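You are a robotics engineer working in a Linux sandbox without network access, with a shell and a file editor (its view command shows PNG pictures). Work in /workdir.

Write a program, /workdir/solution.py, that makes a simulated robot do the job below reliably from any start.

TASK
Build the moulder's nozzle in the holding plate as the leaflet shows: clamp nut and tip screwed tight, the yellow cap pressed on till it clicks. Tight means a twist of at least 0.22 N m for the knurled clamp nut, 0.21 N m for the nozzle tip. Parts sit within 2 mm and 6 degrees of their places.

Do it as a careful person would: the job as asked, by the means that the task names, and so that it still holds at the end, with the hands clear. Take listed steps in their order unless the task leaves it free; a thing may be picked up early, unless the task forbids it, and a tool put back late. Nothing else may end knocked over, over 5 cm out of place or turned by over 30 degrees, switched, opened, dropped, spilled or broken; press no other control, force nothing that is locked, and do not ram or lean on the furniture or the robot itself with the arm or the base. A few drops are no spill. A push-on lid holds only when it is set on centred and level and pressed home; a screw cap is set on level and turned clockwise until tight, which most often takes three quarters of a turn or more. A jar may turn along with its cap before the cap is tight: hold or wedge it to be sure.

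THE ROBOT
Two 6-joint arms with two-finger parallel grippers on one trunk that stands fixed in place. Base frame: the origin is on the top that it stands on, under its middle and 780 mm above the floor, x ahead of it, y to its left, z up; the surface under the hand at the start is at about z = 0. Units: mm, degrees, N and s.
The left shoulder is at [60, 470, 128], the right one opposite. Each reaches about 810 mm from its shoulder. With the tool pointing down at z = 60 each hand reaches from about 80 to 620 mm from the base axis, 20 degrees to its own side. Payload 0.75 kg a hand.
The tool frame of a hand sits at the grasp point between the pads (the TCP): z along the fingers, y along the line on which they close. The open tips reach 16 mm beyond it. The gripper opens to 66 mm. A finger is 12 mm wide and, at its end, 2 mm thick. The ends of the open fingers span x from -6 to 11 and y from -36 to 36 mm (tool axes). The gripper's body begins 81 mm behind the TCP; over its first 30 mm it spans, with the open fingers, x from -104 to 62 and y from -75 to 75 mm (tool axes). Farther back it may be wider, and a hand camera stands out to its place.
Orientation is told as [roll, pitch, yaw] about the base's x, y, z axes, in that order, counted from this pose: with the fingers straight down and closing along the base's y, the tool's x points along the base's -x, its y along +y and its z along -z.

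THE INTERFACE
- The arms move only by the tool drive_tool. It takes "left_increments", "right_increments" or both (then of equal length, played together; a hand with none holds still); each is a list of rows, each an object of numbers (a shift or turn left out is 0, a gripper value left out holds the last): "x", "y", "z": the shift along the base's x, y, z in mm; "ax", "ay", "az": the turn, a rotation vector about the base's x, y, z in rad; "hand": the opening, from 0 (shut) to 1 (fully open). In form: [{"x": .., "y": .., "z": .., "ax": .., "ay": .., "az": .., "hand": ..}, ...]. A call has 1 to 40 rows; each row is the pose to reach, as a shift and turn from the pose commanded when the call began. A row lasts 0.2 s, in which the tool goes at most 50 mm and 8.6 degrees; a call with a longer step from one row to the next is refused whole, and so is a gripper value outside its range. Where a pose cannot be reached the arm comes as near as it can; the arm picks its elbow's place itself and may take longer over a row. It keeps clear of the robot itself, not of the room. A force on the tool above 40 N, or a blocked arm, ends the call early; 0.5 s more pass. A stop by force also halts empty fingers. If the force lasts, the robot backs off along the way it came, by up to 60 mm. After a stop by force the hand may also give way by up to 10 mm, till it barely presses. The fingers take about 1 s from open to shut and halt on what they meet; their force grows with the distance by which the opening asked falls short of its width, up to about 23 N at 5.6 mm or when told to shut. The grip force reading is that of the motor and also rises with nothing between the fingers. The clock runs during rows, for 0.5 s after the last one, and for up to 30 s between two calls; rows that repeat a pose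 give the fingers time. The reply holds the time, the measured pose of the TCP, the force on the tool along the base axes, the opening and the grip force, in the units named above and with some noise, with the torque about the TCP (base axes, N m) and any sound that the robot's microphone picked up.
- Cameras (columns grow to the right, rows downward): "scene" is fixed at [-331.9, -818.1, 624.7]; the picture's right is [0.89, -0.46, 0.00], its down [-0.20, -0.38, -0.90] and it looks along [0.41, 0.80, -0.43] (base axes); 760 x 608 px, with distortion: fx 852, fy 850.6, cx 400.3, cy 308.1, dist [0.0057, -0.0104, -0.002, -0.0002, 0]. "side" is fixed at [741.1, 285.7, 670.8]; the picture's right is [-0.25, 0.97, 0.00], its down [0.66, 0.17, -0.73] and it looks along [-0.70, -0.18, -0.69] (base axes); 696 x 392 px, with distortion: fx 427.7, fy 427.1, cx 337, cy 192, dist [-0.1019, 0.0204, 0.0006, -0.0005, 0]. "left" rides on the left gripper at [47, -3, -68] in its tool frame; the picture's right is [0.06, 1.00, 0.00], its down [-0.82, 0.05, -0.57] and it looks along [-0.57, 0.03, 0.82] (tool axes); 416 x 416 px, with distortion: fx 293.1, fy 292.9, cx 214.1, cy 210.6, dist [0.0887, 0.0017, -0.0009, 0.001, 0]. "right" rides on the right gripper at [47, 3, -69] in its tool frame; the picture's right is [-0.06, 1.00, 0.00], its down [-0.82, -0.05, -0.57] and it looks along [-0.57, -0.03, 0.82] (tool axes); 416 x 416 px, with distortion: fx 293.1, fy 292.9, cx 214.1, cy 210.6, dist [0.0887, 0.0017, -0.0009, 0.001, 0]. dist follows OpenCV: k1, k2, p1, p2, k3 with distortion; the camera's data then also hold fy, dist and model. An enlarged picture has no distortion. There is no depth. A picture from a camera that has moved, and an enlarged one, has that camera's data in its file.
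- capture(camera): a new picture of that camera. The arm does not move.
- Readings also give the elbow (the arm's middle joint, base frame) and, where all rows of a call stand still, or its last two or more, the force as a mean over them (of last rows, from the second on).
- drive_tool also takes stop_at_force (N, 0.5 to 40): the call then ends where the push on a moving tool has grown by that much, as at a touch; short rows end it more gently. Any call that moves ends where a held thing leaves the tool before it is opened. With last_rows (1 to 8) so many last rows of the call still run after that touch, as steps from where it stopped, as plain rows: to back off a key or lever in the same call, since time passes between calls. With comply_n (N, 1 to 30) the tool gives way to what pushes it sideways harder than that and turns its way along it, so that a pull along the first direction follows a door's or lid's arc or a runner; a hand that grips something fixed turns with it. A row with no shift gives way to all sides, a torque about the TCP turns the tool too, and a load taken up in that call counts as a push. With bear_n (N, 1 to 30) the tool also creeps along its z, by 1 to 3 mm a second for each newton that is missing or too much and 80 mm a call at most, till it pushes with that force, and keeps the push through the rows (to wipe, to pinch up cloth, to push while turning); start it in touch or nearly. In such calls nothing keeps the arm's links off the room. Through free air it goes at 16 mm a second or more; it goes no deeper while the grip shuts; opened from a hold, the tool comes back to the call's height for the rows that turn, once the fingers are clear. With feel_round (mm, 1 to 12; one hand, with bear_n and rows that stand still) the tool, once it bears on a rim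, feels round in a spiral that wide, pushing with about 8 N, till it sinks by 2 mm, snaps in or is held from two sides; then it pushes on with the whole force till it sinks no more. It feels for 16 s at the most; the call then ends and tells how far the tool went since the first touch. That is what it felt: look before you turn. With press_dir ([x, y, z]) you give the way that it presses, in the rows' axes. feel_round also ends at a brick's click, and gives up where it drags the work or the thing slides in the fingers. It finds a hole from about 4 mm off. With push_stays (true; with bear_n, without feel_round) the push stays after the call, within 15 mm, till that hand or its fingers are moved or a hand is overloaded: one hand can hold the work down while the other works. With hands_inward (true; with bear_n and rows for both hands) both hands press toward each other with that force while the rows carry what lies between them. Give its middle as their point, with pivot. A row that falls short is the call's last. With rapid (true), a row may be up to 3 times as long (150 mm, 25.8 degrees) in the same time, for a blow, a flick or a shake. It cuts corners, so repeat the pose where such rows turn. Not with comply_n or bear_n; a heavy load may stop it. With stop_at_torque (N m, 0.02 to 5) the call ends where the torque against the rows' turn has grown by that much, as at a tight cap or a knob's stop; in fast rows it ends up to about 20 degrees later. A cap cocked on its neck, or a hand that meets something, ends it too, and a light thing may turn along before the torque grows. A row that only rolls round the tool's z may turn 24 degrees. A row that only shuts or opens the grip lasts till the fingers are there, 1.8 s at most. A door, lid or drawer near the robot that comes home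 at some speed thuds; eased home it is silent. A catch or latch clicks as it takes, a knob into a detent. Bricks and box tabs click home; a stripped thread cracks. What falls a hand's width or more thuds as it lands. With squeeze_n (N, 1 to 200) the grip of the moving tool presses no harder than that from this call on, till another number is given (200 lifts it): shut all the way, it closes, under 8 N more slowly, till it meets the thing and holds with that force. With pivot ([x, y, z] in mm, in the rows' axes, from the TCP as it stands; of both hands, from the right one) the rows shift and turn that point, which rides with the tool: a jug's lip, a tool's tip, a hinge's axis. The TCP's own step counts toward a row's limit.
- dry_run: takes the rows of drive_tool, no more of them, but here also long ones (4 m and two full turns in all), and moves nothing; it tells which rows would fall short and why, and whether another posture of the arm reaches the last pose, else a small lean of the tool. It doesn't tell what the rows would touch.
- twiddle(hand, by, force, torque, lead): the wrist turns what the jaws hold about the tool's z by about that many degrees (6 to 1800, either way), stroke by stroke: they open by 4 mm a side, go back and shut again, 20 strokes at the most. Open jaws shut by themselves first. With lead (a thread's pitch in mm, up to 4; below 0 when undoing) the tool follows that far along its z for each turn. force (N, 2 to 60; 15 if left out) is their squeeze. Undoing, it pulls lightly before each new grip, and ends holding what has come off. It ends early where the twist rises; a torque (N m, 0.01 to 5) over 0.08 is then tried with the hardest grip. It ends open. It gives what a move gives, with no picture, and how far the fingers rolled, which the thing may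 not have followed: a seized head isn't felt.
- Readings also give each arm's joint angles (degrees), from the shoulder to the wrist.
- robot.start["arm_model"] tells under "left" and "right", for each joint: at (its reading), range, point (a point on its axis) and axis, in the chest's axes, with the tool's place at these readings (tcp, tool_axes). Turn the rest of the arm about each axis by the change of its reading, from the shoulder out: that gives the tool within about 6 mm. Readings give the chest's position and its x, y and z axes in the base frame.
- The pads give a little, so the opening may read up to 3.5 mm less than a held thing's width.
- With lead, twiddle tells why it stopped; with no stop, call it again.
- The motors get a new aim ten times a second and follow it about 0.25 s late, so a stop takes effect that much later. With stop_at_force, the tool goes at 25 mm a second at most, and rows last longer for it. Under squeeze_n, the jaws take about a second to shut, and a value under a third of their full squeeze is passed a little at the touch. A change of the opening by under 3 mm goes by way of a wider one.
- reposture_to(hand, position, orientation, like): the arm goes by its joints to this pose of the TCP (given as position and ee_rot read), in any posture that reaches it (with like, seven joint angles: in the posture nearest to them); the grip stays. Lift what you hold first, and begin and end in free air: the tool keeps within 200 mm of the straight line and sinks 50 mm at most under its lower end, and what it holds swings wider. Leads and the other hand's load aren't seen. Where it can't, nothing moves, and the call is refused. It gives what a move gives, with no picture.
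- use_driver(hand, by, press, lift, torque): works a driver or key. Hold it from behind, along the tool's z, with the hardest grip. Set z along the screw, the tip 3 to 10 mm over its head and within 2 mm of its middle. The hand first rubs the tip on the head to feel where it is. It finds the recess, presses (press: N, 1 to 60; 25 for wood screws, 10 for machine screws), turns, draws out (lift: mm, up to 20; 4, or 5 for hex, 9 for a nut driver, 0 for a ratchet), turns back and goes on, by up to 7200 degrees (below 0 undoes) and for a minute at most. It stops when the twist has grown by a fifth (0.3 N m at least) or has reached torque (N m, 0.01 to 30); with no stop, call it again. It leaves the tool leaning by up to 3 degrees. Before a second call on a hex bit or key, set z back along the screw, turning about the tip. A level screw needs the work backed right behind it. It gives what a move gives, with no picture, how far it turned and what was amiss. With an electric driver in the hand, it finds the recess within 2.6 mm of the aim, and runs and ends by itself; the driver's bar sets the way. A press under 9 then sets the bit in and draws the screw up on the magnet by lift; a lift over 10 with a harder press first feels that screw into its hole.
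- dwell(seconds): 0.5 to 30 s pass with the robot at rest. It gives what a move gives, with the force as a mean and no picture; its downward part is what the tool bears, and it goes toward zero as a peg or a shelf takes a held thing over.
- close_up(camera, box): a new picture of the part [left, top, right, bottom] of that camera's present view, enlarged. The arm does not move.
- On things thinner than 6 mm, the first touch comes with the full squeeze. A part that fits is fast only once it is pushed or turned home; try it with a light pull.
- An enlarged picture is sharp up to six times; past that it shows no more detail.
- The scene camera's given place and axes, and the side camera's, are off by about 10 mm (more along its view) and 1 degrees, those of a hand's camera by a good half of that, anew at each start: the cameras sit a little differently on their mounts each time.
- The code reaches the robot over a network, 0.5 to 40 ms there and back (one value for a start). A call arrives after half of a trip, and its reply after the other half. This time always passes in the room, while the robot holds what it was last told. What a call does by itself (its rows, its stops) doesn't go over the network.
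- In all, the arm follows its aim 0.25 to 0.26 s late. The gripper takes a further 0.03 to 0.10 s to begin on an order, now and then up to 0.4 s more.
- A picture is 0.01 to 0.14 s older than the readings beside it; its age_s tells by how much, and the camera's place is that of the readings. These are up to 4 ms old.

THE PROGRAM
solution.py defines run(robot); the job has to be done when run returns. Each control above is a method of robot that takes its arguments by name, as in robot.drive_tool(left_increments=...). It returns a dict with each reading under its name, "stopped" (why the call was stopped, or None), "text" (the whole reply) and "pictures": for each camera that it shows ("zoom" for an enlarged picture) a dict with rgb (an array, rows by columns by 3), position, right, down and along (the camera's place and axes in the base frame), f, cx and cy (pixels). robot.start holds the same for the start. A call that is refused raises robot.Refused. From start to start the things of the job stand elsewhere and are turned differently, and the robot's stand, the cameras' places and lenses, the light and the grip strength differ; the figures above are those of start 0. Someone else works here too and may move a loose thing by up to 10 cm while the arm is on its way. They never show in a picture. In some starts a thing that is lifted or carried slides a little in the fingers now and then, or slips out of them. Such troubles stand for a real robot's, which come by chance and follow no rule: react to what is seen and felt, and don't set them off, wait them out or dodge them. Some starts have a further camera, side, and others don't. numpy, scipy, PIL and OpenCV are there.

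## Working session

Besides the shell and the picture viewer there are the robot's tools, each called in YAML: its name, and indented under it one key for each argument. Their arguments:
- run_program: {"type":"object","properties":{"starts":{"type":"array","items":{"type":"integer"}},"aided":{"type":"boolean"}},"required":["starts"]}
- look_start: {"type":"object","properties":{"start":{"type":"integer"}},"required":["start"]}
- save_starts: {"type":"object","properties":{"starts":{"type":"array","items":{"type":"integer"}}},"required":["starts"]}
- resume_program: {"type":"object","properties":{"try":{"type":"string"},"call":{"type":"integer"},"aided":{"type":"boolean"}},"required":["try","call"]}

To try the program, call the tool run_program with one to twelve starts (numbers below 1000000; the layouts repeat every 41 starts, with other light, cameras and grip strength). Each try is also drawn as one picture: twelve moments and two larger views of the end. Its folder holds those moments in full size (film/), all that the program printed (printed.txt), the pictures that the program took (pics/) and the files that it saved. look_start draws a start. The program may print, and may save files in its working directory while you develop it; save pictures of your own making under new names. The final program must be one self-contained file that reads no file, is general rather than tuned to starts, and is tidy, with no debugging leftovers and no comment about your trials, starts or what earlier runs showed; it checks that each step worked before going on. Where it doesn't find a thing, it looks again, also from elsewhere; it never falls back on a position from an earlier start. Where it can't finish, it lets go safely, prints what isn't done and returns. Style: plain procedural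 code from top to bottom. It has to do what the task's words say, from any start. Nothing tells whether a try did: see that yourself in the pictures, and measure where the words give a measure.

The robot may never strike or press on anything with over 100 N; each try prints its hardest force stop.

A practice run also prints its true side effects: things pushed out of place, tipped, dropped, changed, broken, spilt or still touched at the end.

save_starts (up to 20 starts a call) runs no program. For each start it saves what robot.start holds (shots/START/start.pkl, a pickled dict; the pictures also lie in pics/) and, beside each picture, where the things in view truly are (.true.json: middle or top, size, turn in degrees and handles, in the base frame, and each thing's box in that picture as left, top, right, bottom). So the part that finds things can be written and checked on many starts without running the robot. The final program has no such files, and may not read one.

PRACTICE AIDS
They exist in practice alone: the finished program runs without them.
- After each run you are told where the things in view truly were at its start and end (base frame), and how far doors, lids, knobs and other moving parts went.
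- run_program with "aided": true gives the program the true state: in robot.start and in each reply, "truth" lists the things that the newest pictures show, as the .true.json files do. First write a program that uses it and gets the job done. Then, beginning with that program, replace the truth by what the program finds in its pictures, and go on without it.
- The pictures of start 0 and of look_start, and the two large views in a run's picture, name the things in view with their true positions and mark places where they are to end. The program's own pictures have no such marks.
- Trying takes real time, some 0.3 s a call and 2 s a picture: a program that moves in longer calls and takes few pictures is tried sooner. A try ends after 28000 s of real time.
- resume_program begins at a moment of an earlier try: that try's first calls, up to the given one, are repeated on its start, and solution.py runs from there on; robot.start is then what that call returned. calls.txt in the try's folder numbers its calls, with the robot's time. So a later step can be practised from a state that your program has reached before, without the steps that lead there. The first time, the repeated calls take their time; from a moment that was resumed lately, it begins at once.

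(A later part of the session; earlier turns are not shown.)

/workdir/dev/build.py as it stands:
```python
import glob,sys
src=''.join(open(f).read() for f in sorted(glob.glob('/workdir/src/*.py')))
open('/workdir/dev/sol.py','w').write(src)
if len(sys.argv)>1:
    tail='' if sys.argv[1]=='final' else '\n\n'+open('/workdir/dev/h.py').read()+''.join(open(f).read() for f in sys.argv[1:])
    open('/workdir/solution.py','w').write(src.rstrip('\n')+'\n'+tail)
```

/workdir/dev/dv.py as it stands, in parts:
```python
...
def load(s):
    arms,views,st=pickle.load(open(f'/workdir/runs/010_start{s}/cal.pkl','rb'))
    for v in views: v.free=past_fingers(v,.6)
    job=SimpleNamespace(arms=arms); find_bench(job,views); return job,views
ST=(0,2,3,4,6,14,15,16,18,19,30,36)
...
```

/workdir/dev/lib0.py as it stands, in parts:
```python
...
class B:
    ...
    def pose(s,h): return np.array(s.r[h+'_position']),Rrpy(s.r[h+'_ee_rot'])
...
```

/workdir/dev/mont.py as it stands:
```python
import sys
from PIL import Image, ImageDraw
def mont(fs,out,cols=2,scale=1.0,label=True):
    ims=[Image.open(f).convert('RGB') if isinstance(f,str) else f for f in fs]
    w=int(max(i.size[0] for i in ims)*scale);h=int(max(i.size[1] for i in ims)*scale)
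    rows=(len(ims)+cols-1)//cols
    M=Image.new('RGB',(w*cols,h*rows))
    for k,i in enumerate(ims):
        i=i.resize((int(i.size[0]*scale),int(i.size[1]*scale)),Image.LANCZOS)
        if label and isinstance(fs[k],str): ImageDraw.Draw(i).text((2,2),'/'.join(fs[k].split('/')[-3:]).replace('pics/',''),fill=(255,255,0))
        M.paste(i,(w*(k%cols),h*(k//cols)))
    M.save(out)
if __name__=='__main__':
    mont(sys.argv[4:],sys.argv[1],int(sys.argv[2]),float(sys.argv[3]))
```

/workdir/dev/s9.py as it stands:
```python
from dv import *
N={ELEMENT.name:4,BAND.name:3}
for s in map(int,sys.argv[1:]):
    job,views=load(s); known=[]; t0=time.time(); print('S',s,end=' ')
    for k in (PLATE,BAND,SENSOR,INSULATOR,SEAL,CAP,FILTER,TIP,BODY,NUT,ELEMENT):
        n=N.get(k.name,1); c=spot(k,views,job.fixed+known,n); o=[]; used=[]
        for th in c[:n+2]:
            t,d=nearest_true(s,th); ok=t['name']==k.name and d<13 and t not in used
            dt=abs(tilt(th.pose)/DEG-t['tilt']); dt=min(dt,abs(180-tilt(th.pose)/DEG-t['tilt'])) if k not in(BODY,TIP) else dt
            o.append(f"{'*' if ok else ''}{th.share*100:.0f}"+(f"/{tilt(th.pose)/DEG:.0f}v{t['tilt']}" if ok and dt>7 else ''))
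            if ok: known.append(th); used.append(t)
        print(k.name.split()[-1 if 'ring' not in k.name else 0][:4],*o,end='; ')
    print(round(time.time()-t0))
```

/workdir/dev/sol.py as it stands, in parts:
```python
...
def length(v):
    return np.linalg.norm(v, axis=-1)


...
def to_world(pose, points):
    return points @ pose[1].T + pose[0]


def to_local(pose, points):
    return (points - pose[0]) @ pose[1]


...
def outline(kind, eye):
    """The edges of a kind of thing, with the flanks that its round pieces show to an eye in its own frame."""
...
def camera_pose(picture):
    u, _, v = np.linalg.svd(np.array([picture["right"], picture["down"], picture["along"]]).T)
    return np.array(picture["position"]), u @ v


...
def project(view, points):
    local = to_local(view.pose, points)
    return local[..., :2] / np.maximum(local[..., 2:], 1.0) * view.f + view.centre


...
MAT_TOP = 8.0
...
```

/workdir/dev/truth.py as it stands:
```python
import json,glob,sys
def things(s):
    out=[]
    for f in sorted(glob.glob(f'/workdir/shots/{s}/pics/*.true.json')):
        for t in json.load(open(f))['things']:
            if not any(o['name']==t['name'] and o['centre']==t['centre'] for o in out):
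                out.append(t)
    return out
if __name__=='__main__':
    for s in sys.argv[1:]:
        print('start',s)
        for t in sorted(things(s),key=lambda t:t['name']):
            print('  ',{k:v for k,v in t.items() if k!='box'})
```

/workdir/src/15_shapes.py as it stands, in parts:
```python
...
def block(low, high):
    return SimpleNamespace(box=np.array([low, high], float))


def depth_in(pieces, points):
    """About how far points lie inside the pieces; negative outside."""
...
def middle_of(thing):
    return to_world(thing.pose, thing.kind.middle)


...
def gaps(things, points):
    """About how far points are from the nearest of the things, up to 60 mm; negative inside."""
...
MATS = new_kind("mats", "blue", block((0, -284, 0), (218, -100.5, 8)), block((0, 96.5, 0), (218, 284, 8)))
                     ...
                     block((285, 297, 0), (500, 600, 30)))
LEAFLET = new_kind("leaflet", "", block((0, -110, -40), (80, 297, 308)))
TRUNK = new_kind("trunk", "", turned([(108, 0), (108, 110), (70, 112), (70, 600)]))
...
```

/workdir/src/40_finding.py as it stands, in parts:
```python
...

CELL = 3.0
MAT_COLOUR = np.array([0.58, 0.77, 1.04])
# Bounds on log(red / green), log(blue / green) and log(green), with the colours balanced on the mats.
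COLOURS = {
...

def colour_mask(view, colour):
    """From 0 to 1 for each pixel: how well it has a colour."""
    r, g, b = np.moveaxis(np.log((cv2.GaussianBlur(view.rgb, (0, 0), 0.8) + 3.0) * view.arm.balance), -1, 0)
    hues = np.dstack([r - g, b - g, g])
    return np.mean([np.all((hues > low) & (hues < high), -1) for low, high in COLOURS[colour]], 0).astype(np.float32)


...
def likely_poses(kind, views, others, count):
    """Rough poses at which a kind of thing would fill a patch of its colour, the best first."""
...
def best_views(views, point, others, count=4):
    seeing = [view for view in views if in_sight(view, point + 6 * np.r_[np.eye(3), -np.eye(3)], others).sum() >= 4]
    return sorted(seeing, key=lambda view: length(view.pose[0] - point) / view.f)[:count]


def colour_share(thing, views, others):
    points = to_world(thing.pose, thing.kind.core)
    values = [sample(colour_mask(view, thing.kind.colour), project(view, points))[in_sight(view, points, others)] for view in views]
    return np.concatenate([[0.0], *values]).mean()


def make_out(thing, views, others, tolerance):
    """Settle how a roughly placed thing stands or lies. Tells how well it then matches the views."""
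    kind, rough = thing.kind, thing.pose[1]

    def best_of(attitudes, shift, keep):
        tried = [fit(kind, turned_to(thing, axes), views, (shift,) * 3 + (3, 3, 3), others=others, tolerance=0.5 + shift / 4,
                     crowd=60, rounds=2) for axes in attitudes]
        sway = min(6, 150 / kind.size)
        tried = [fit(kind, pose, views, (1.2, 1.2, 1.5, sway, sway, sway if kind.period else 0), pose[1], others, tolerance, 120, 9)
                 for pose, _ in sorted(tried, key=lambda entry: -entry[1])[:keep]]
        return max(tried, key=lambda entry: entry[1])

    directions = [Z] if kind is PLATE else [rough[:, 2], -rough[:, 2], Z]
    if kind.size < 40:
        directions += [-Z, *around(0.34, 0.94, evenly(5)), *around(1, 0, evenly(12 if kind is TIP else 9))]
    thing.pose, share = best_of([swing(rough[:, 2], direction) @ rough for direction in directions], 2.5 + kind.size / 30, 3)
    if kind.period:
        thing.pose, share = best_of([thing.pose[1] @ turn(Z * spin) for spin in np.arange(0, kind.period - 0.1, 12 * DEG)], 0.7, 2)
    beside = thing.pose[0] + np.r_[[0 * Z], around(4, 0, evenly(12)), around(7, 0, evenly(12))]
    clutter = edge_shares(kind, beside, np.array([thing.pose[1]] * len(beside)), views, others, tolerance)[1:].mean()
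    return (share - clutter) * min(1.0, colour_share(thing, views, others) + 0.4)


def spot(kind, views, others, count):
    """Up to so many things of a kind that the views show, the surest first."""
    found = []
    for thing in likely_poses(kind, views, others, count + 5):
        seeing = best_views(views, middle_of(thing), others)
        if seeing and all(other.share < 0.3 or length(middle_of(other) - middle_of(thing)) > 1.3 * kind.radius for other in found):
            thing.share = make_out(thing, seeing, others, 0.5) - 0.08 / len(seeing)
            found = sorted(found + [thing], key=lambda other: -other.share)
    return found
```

View /workdir/dev/m1.png

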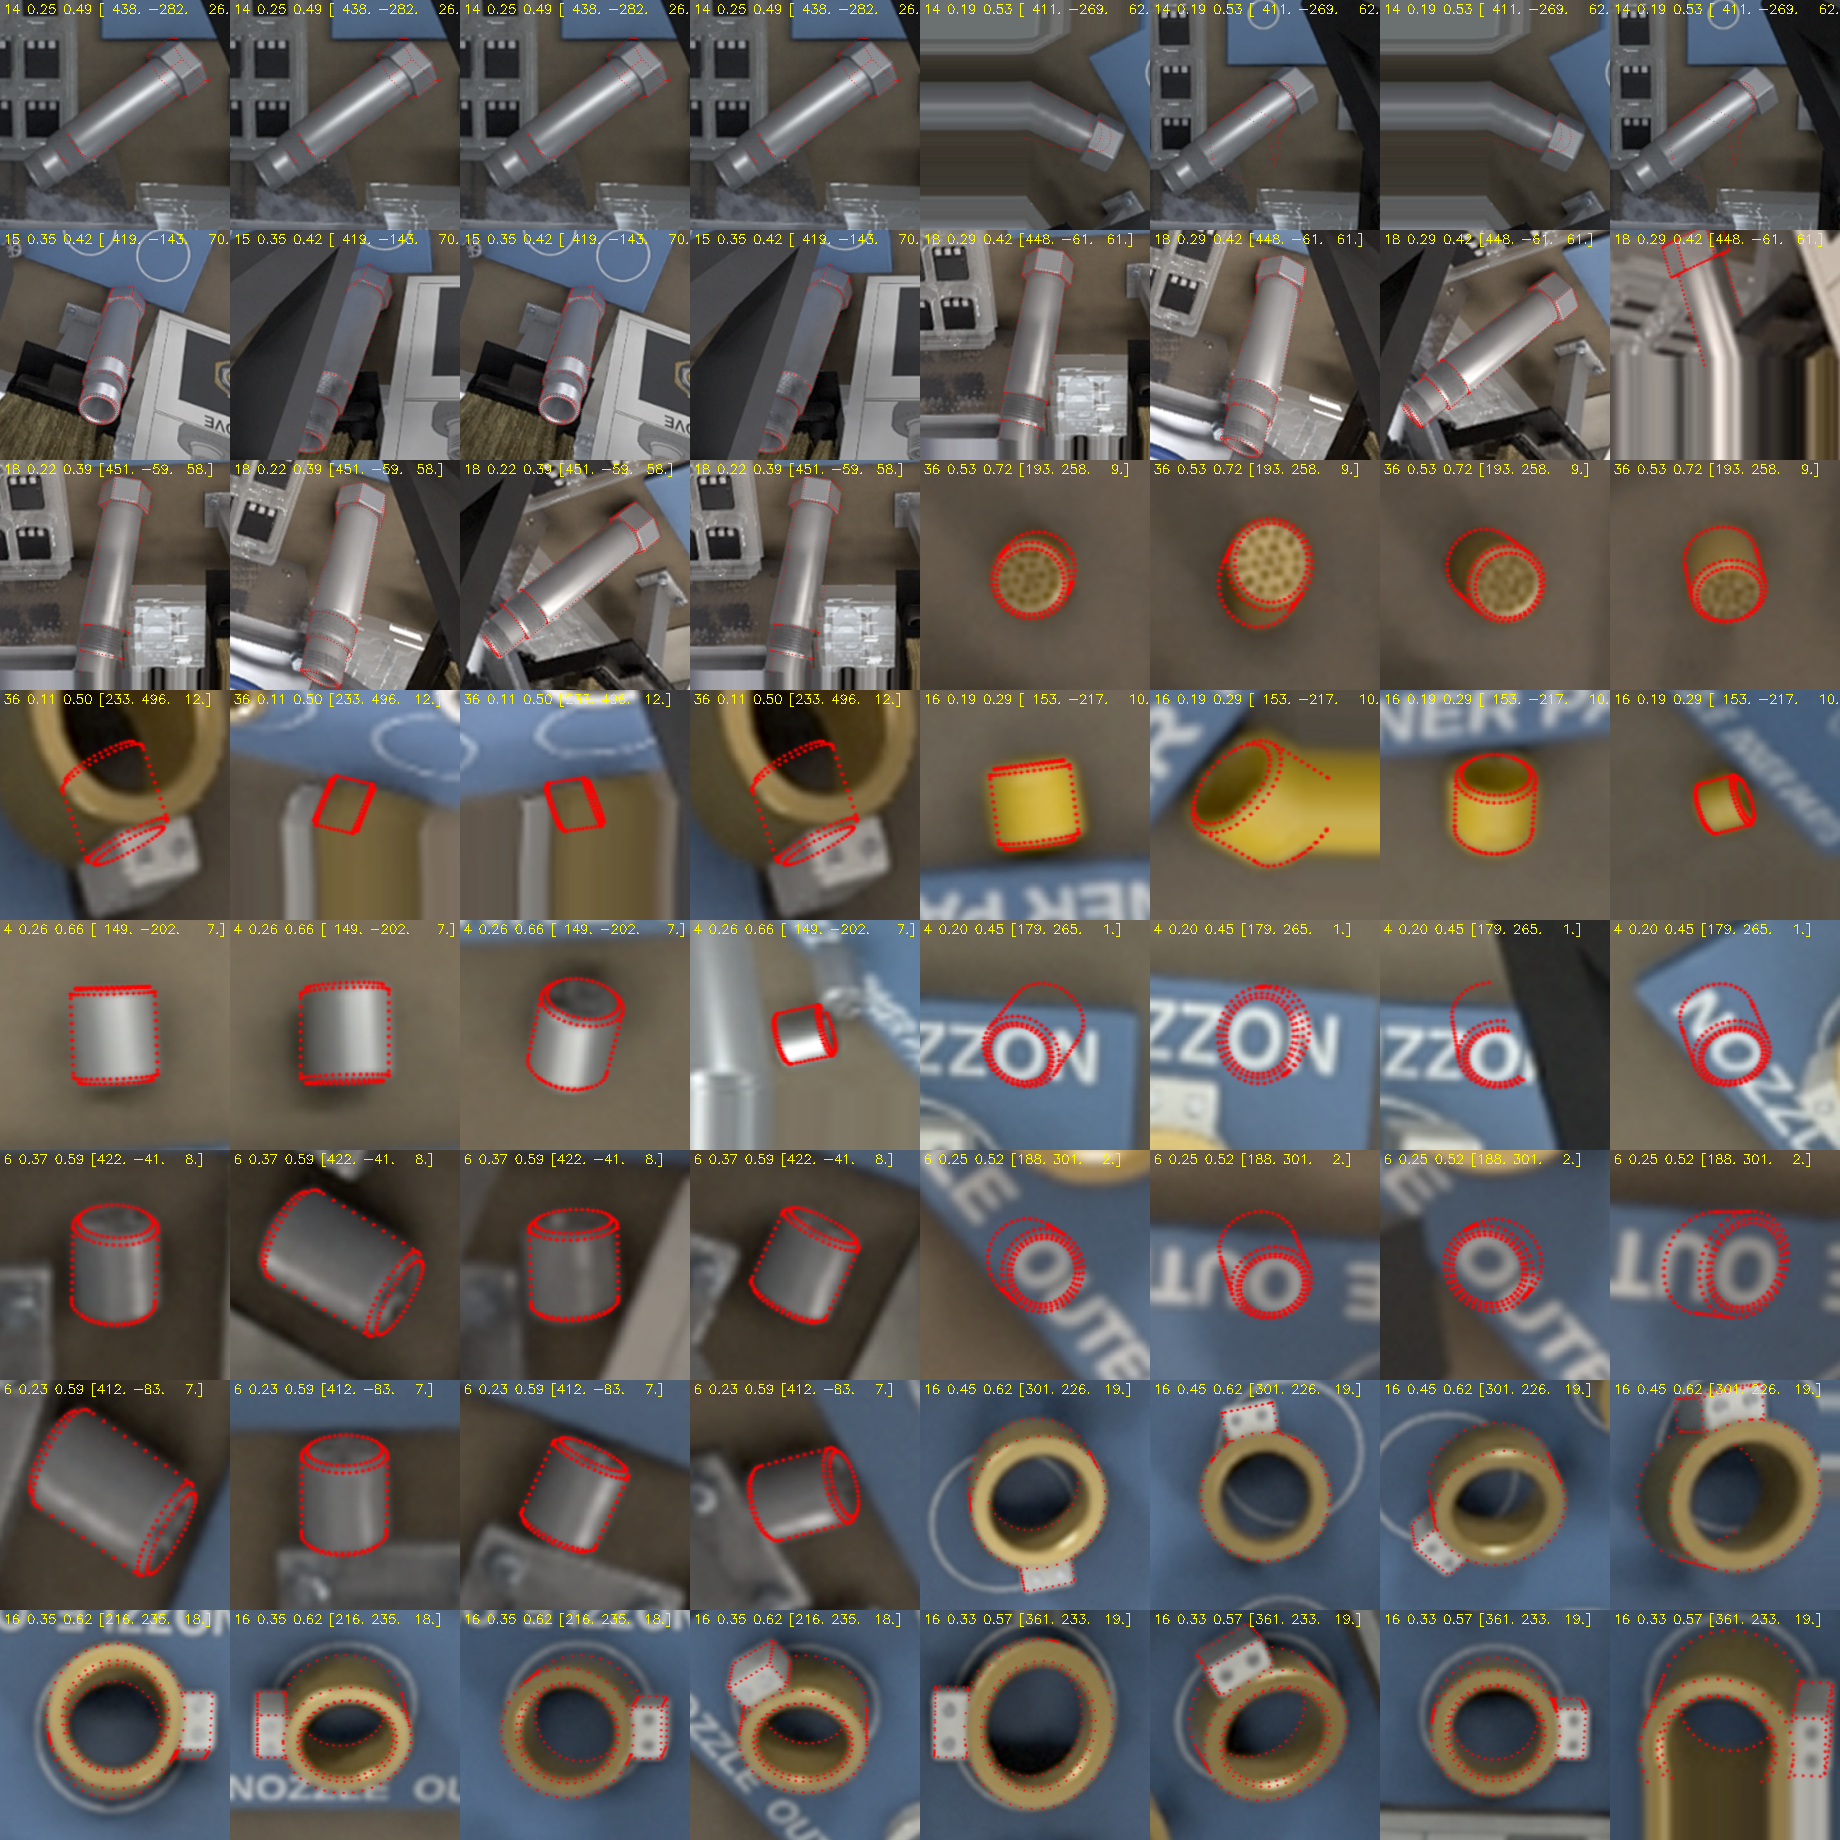

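```bash
cd /workdir && python3 - <<'E'
p='src/15_shapes.py'; s=open(p).read()
s=s.replace("block((0, -110, -40), (80, 297, 308))","block((0, -110, 0), (60, 297, 308))"); open(p,'w').write(s)
p='src/40_finding.py'; s=open(p).read()
i=s.index('def spot')
s=s[:i]+'''def spot(job, kind, views, count=1):
    """Things of a kind that the views show and that aren't known yet, the surest first."""
    found, others = [], standing(job)
    for thing in likely_poses(kind, views, others, count + 5):
        seeing = best_views(views, middle_of(thing), others)
        rivals = [other for other in found if length(middle_of(other) - middle_of(thing)) < 1.3 * kind.radius]
        if seeing and all(other.share < SURE for other in rivals) and sum(other.share > SURE for other in found) < count:
            thing.share = make_out(job, thing, seeing, 0.5) - 0.08 / len(seeing)
            found = sorted(found + [thing], key=lambda other: -other.share)
    return [thing for k, thing in enumerate(found) if thing.share > POSSIBLE
            and all(length(middle_of(other) - middle_of(thing)) > kind.size for other in found[:k])]


'''
s=s.replace("def make_out(thing, views, others, tolerance):","def make_out(job, thing, views, tolerance):").replace("kind, rough = thing.kind, thing.pose[1]\n","kind, rough, others = thing.kind, thing.pose[1], standing(job, thing)\n")
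s=s.replace("""    return (share - clutter) * min(1.0, colour_share(thing, views, others) + 0.4)
""","""    points = to_world(thing.pose, kind.edges[:, :3])
    sunk = -min(points[:, 2].min(), gaps([job.mats], points).min(), points[:, 2].min() - ground(job, points).min())
    return (share - clutter) * min(1.0, colour_share(thing, views, others) + 0.4) - 0.03 * max(sunk - 3.5, 0)
""").replace("sunk = -min(points[:, 2].min(), gaps([job.mats], points).min(), points[:, 2].min() - ground(job, points).min())","sunk = ground(job, points).min() - points[:, 2].min()")
s=s.replace('''def colour_mask''','''def standing(job, *without):
    """All that is known to stand on the bench."""
    return [thing for thing in job.fixed + job.built + job.loose if all(thing is not other for other in without)]


def ground(job, points):
    """The height of the bench or the mat under points."""
    return MAT_TOP * (depth_in(MATS.pieces, to_local(job.mats.pose, points) * [1, 1, 0] + 4 * Z) > 0)


def colour_mask''').replace("CELL = 3.0\n","CELL = 3.0\nPOSSIBLE, SURE = 0.12, 0.33\n")
open(p,'w').write(s)
E
python3 dev/build.py; cd dev; sed -i 's/job=SimpleNamespace(arms=arms);/job=SimpleNamespace(arms=arms,built=[],loose=[]);/' dv.py; sed -i 's/known=\[\];/known=job.loose;/; s/spot(k,views,job.fixed+known,n)/spot(job,k,views,n)/' s9.py
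export OMP_NUM_THREADS=1 OPENBLAS_NUM_THREADS=1; (python3 s9.py 0 2 3 4 6 14 > a.txt &  python3 s9.py 15 16 18 19 30 36 > b.txt; wait); cat a.txt b.txt
python3 - <<'E'
import truth,numpy as np
for s in range(41):
    for t in truth.things(s):
        if 'centre' not in t or 'tilt' not in t: continue
        c=np.array(t['centre'])
        if np.hypot(*c[:2])<125 or np.hypot(c[0]-60,abs(c[1])-470)<200 or (s>20 and t['tilt']>2): print(s,t['name'].split()[-1],c.astype(int).tolist(),t['tilt'],end='; ')
E
grep -h "out of reach" ../runs/*/replies.txt | cut -c1-900 | sed 's/.*None//' | sort | uniq | head -5; grep -l dry_run ../runs/*/calls.txt | head -3
```

```text
S 0 plat *39; band *48 *44 *34; sens *31; insu *40; copp *45; cap *62; filt *48; tip *36; body *44; nut *34; elem *46 *45 *43 *40; 43
S 2 plat *40; band *42 *42 *42; sens *32; insu *34; copp *47; cap *56; filt *51; tip *32 23; body *38; nut *32 14; elem *45 *44 *36 *23; 55
S 3 plat *33; band *49 *38 *33; sens *32; insu *50; copp *60; cap *58; filt *45; tip *33 13; body *30 13; nut *34; elem *44 *42 *41 *35; 60
S 4 plat *38; band *39 *36 *35; sens *39; insu *44; copp *36; cap *57; filt *52; tip *38; body *38; nut *35; elem *43/163v0 *42 *32 *23; 35
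S 6 plat *36; band *35 *33 *29; sens *45; insu *53; copp *43; cap *56; filt *45; tip *30; body *31; nut *35; elem *47/172v0 *42 *37 *18/73v90; 59
S 14 plat *39; band *38 *37 *36; sens *31; insu *45; copp *46; cap *60; filt *39; tip *35; body; nut *34; elem *49 *45 *45 *44; 49
S 15 plat *38; band *44 *40 *39; sens *37; insu *35; copp *46; cap *60; filt *49; tip *19 12; body *34 18; nut *47; elem *45 *43 *42 *30/172v0 13; 45
S 16 plat *38; band *40 *37 *35; sens *31; insu *48; copp *49; cap *31 24; filt *47; tip *28; body *31; nut *38; elem *44 *40 *38 *38; 59
S 18 plat *37; band *39 *38 *36; sens *37/173v0; insu *37; copp *46; cap *58; filt *44; tip; body; nut *29 12; elem *48 *43/167v0 *42 *36; 47
S 19 plat *41; band *39 *35 *35; sens *31; insu *34; copp *51/176v19; cap *59; filt *54; tip *32 15; body *35; nut *35; elem *51 *46 *44 *34; 47
S 30 plat *30; band *36 *36 *34; sens *26; insu *28 14; copp *42; cap *56; filt *35; tip *32; body *37; nut *35; elem *52/165v0 *39 *38 *29; 65
S 36 plat *38; band *46 *33 *22; sens *31; insu *51; copp *53; cap *57; filt *52; tip *32; body *35; nut *33; elem *49 *48 *46 *43; 58
0 band [220, 398, 15] 14; 0 tip [52, 109, 18] 0; 3 element [31, -101, 9] 0; 5 band [234, 439, 10] 0; 6 cap [65, 73, 8] 0; 9 element [109, -319, 9] 0; 11 element [120, 3, 9] 0; 12 element [107, 31, 9] 0; 13 element [65, -80, 9] 0; 13 element [141, -294, 9] 0; 14 element [88, 60, 9] 0; 17 ring [72, -65, 4] 0; 18 band [216, 443, 18] 0; 19 element [81, 82, 9] 0; 21 element [247, 21, 8] 90; 21 ring [162, -98, 9] 20; 23 body [73, 95, 64] 0; 23 band [234, 442, 10] 0; 23 tip [403, -87, 23] 23; 25 element [70, -275, 9] 0; 26 filter [123, 351, 8] 0; 26 element [68, -40, 9] 0; 26 band [227, 432, 18] 0; 26 band [222, 531, 10] 0; 28 body [80, 93, 15] 91; 28 element [412, -125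, 8] 90; 28 cap [79, -68, 8] 0; 29 element [404, -153, 8] 90; 30 filter [413, -236, 8] 90; 30 element [39, -72, 9] 0; 30 element [244, -78, 8] 90; 31 body [69, 73, 64] 0; 31 band [234, 445, 10] 0; 32 element [149, -158, 8] 90; 32 band [216, 409, 13] 12; 32 tip [119, -14, 18] 0; 33 body [78, -218, 15] 91; 33 filter [56, -91, 8] 0; 33 element [103, -20, 9] 0; 33 band [217, 350, 10] 0; 33 ring [240, -89, 10] 25; 34 filter [412, -213, 8] 90; 34 element [102, -298, 9] 0; 34 element [147, -332, 9] 0; 35 ring [73, 77, 4] 0; 36 body [89, -3, 64] 0; 36 ring [214, 374, 13] 0; 36 band [228, 495, 15] 17; 37 ring [60, -305, 4] 0; 37 tip [160, -175, 23] 19; 38 element [232, -79, 8] 90; 39 tip [401, -203, 24] 24; 40 band [226, 432, 10] 0; 40 tip [72, -56, 18] 0;  ['left hand out of reach, approached as far as the arm can: row 15 (row 15: the arm is stretched; short by 9.0 mm and 4.0 degrees)']
 ['right hand out of reach, approached as far as the arm can: row 1 (row 1: the arm is stretched; short by 8.0 mm and 1.0 degrees)']
 ['right hand out of reach, approached as far as the arm can: row 13 (row 13: the arm is stretched; short by 6.0 mm and 4.0 degrees)']
 ['right hand out of reach, approached as far as the arm can: row 14 (row 14: the arm is stretched; short by 7.0 mm and 4.0 degrees)']
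 ['right hand out of reach, approached as far as the arm can: row 15 (row 15: the arm is stretched; short by 22.0 mm and 4.0 degrees)']
```

```bash
cd /workdir/dev; cat > s12.py <<'E'
from dv import *
job,views=load(4); ims=[]
T=eval(sys.argv[1])
st=pickle.load(open('../shots/0/start.pkl','rb'))
V=[views[i] for i in (14,16,4,5,3,15)]
for c in ('scene','side'):
    p=st['pictures'][c]; f=p['f']; K=np.array([[f,0,p['cx']],[0,f,p['cy']],[0,0,1]])
    V.append(SimpleNamespace(rgb=cv2.undistort(p['rgb'],K,np.array(p['dist'])),f=f,centre=np.array([p['cx'],p['cy']]),pose=camera_pose(p)))
for v in V:
    sc=1.4 if len(v.rgb)==416 else 1.2 if len(v.rgb)>500 else 1.3
    im=cv2.resize(np.uint8(255*(v.rgb/255)**.6),None,fx=sc,fy=sc)
    for th in T:
        p=to_world(th.pose,outline(th.kind,to_local(th.pose,v.pose[0]))[:,:3]); p=p[to_local(v.pose,p)[:,2]>10]
        for u in project(v,p)*sc: cv2.circle(im,tuple(int(x) for x in u),1,(255,0,0),-1)
    ims.append(Image.fromarray(im))
mont(ims[:6],'m1.png',3); mont(ims[6:],'m2.png',2)
E
python3 s12.py "[new_thing(new_kind('','',turned([(100,0),(100,45)]),block((-38,-35,45),(38,35,85))),(0*Z,np.eye(3))),new_thing(new_kind('','',turned([(44,0),(44,560)])),(80*Z,turn(-Y*22*DEG))),job.fixed[3],job.fixed[4]]"
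```

```text
(no output)
```

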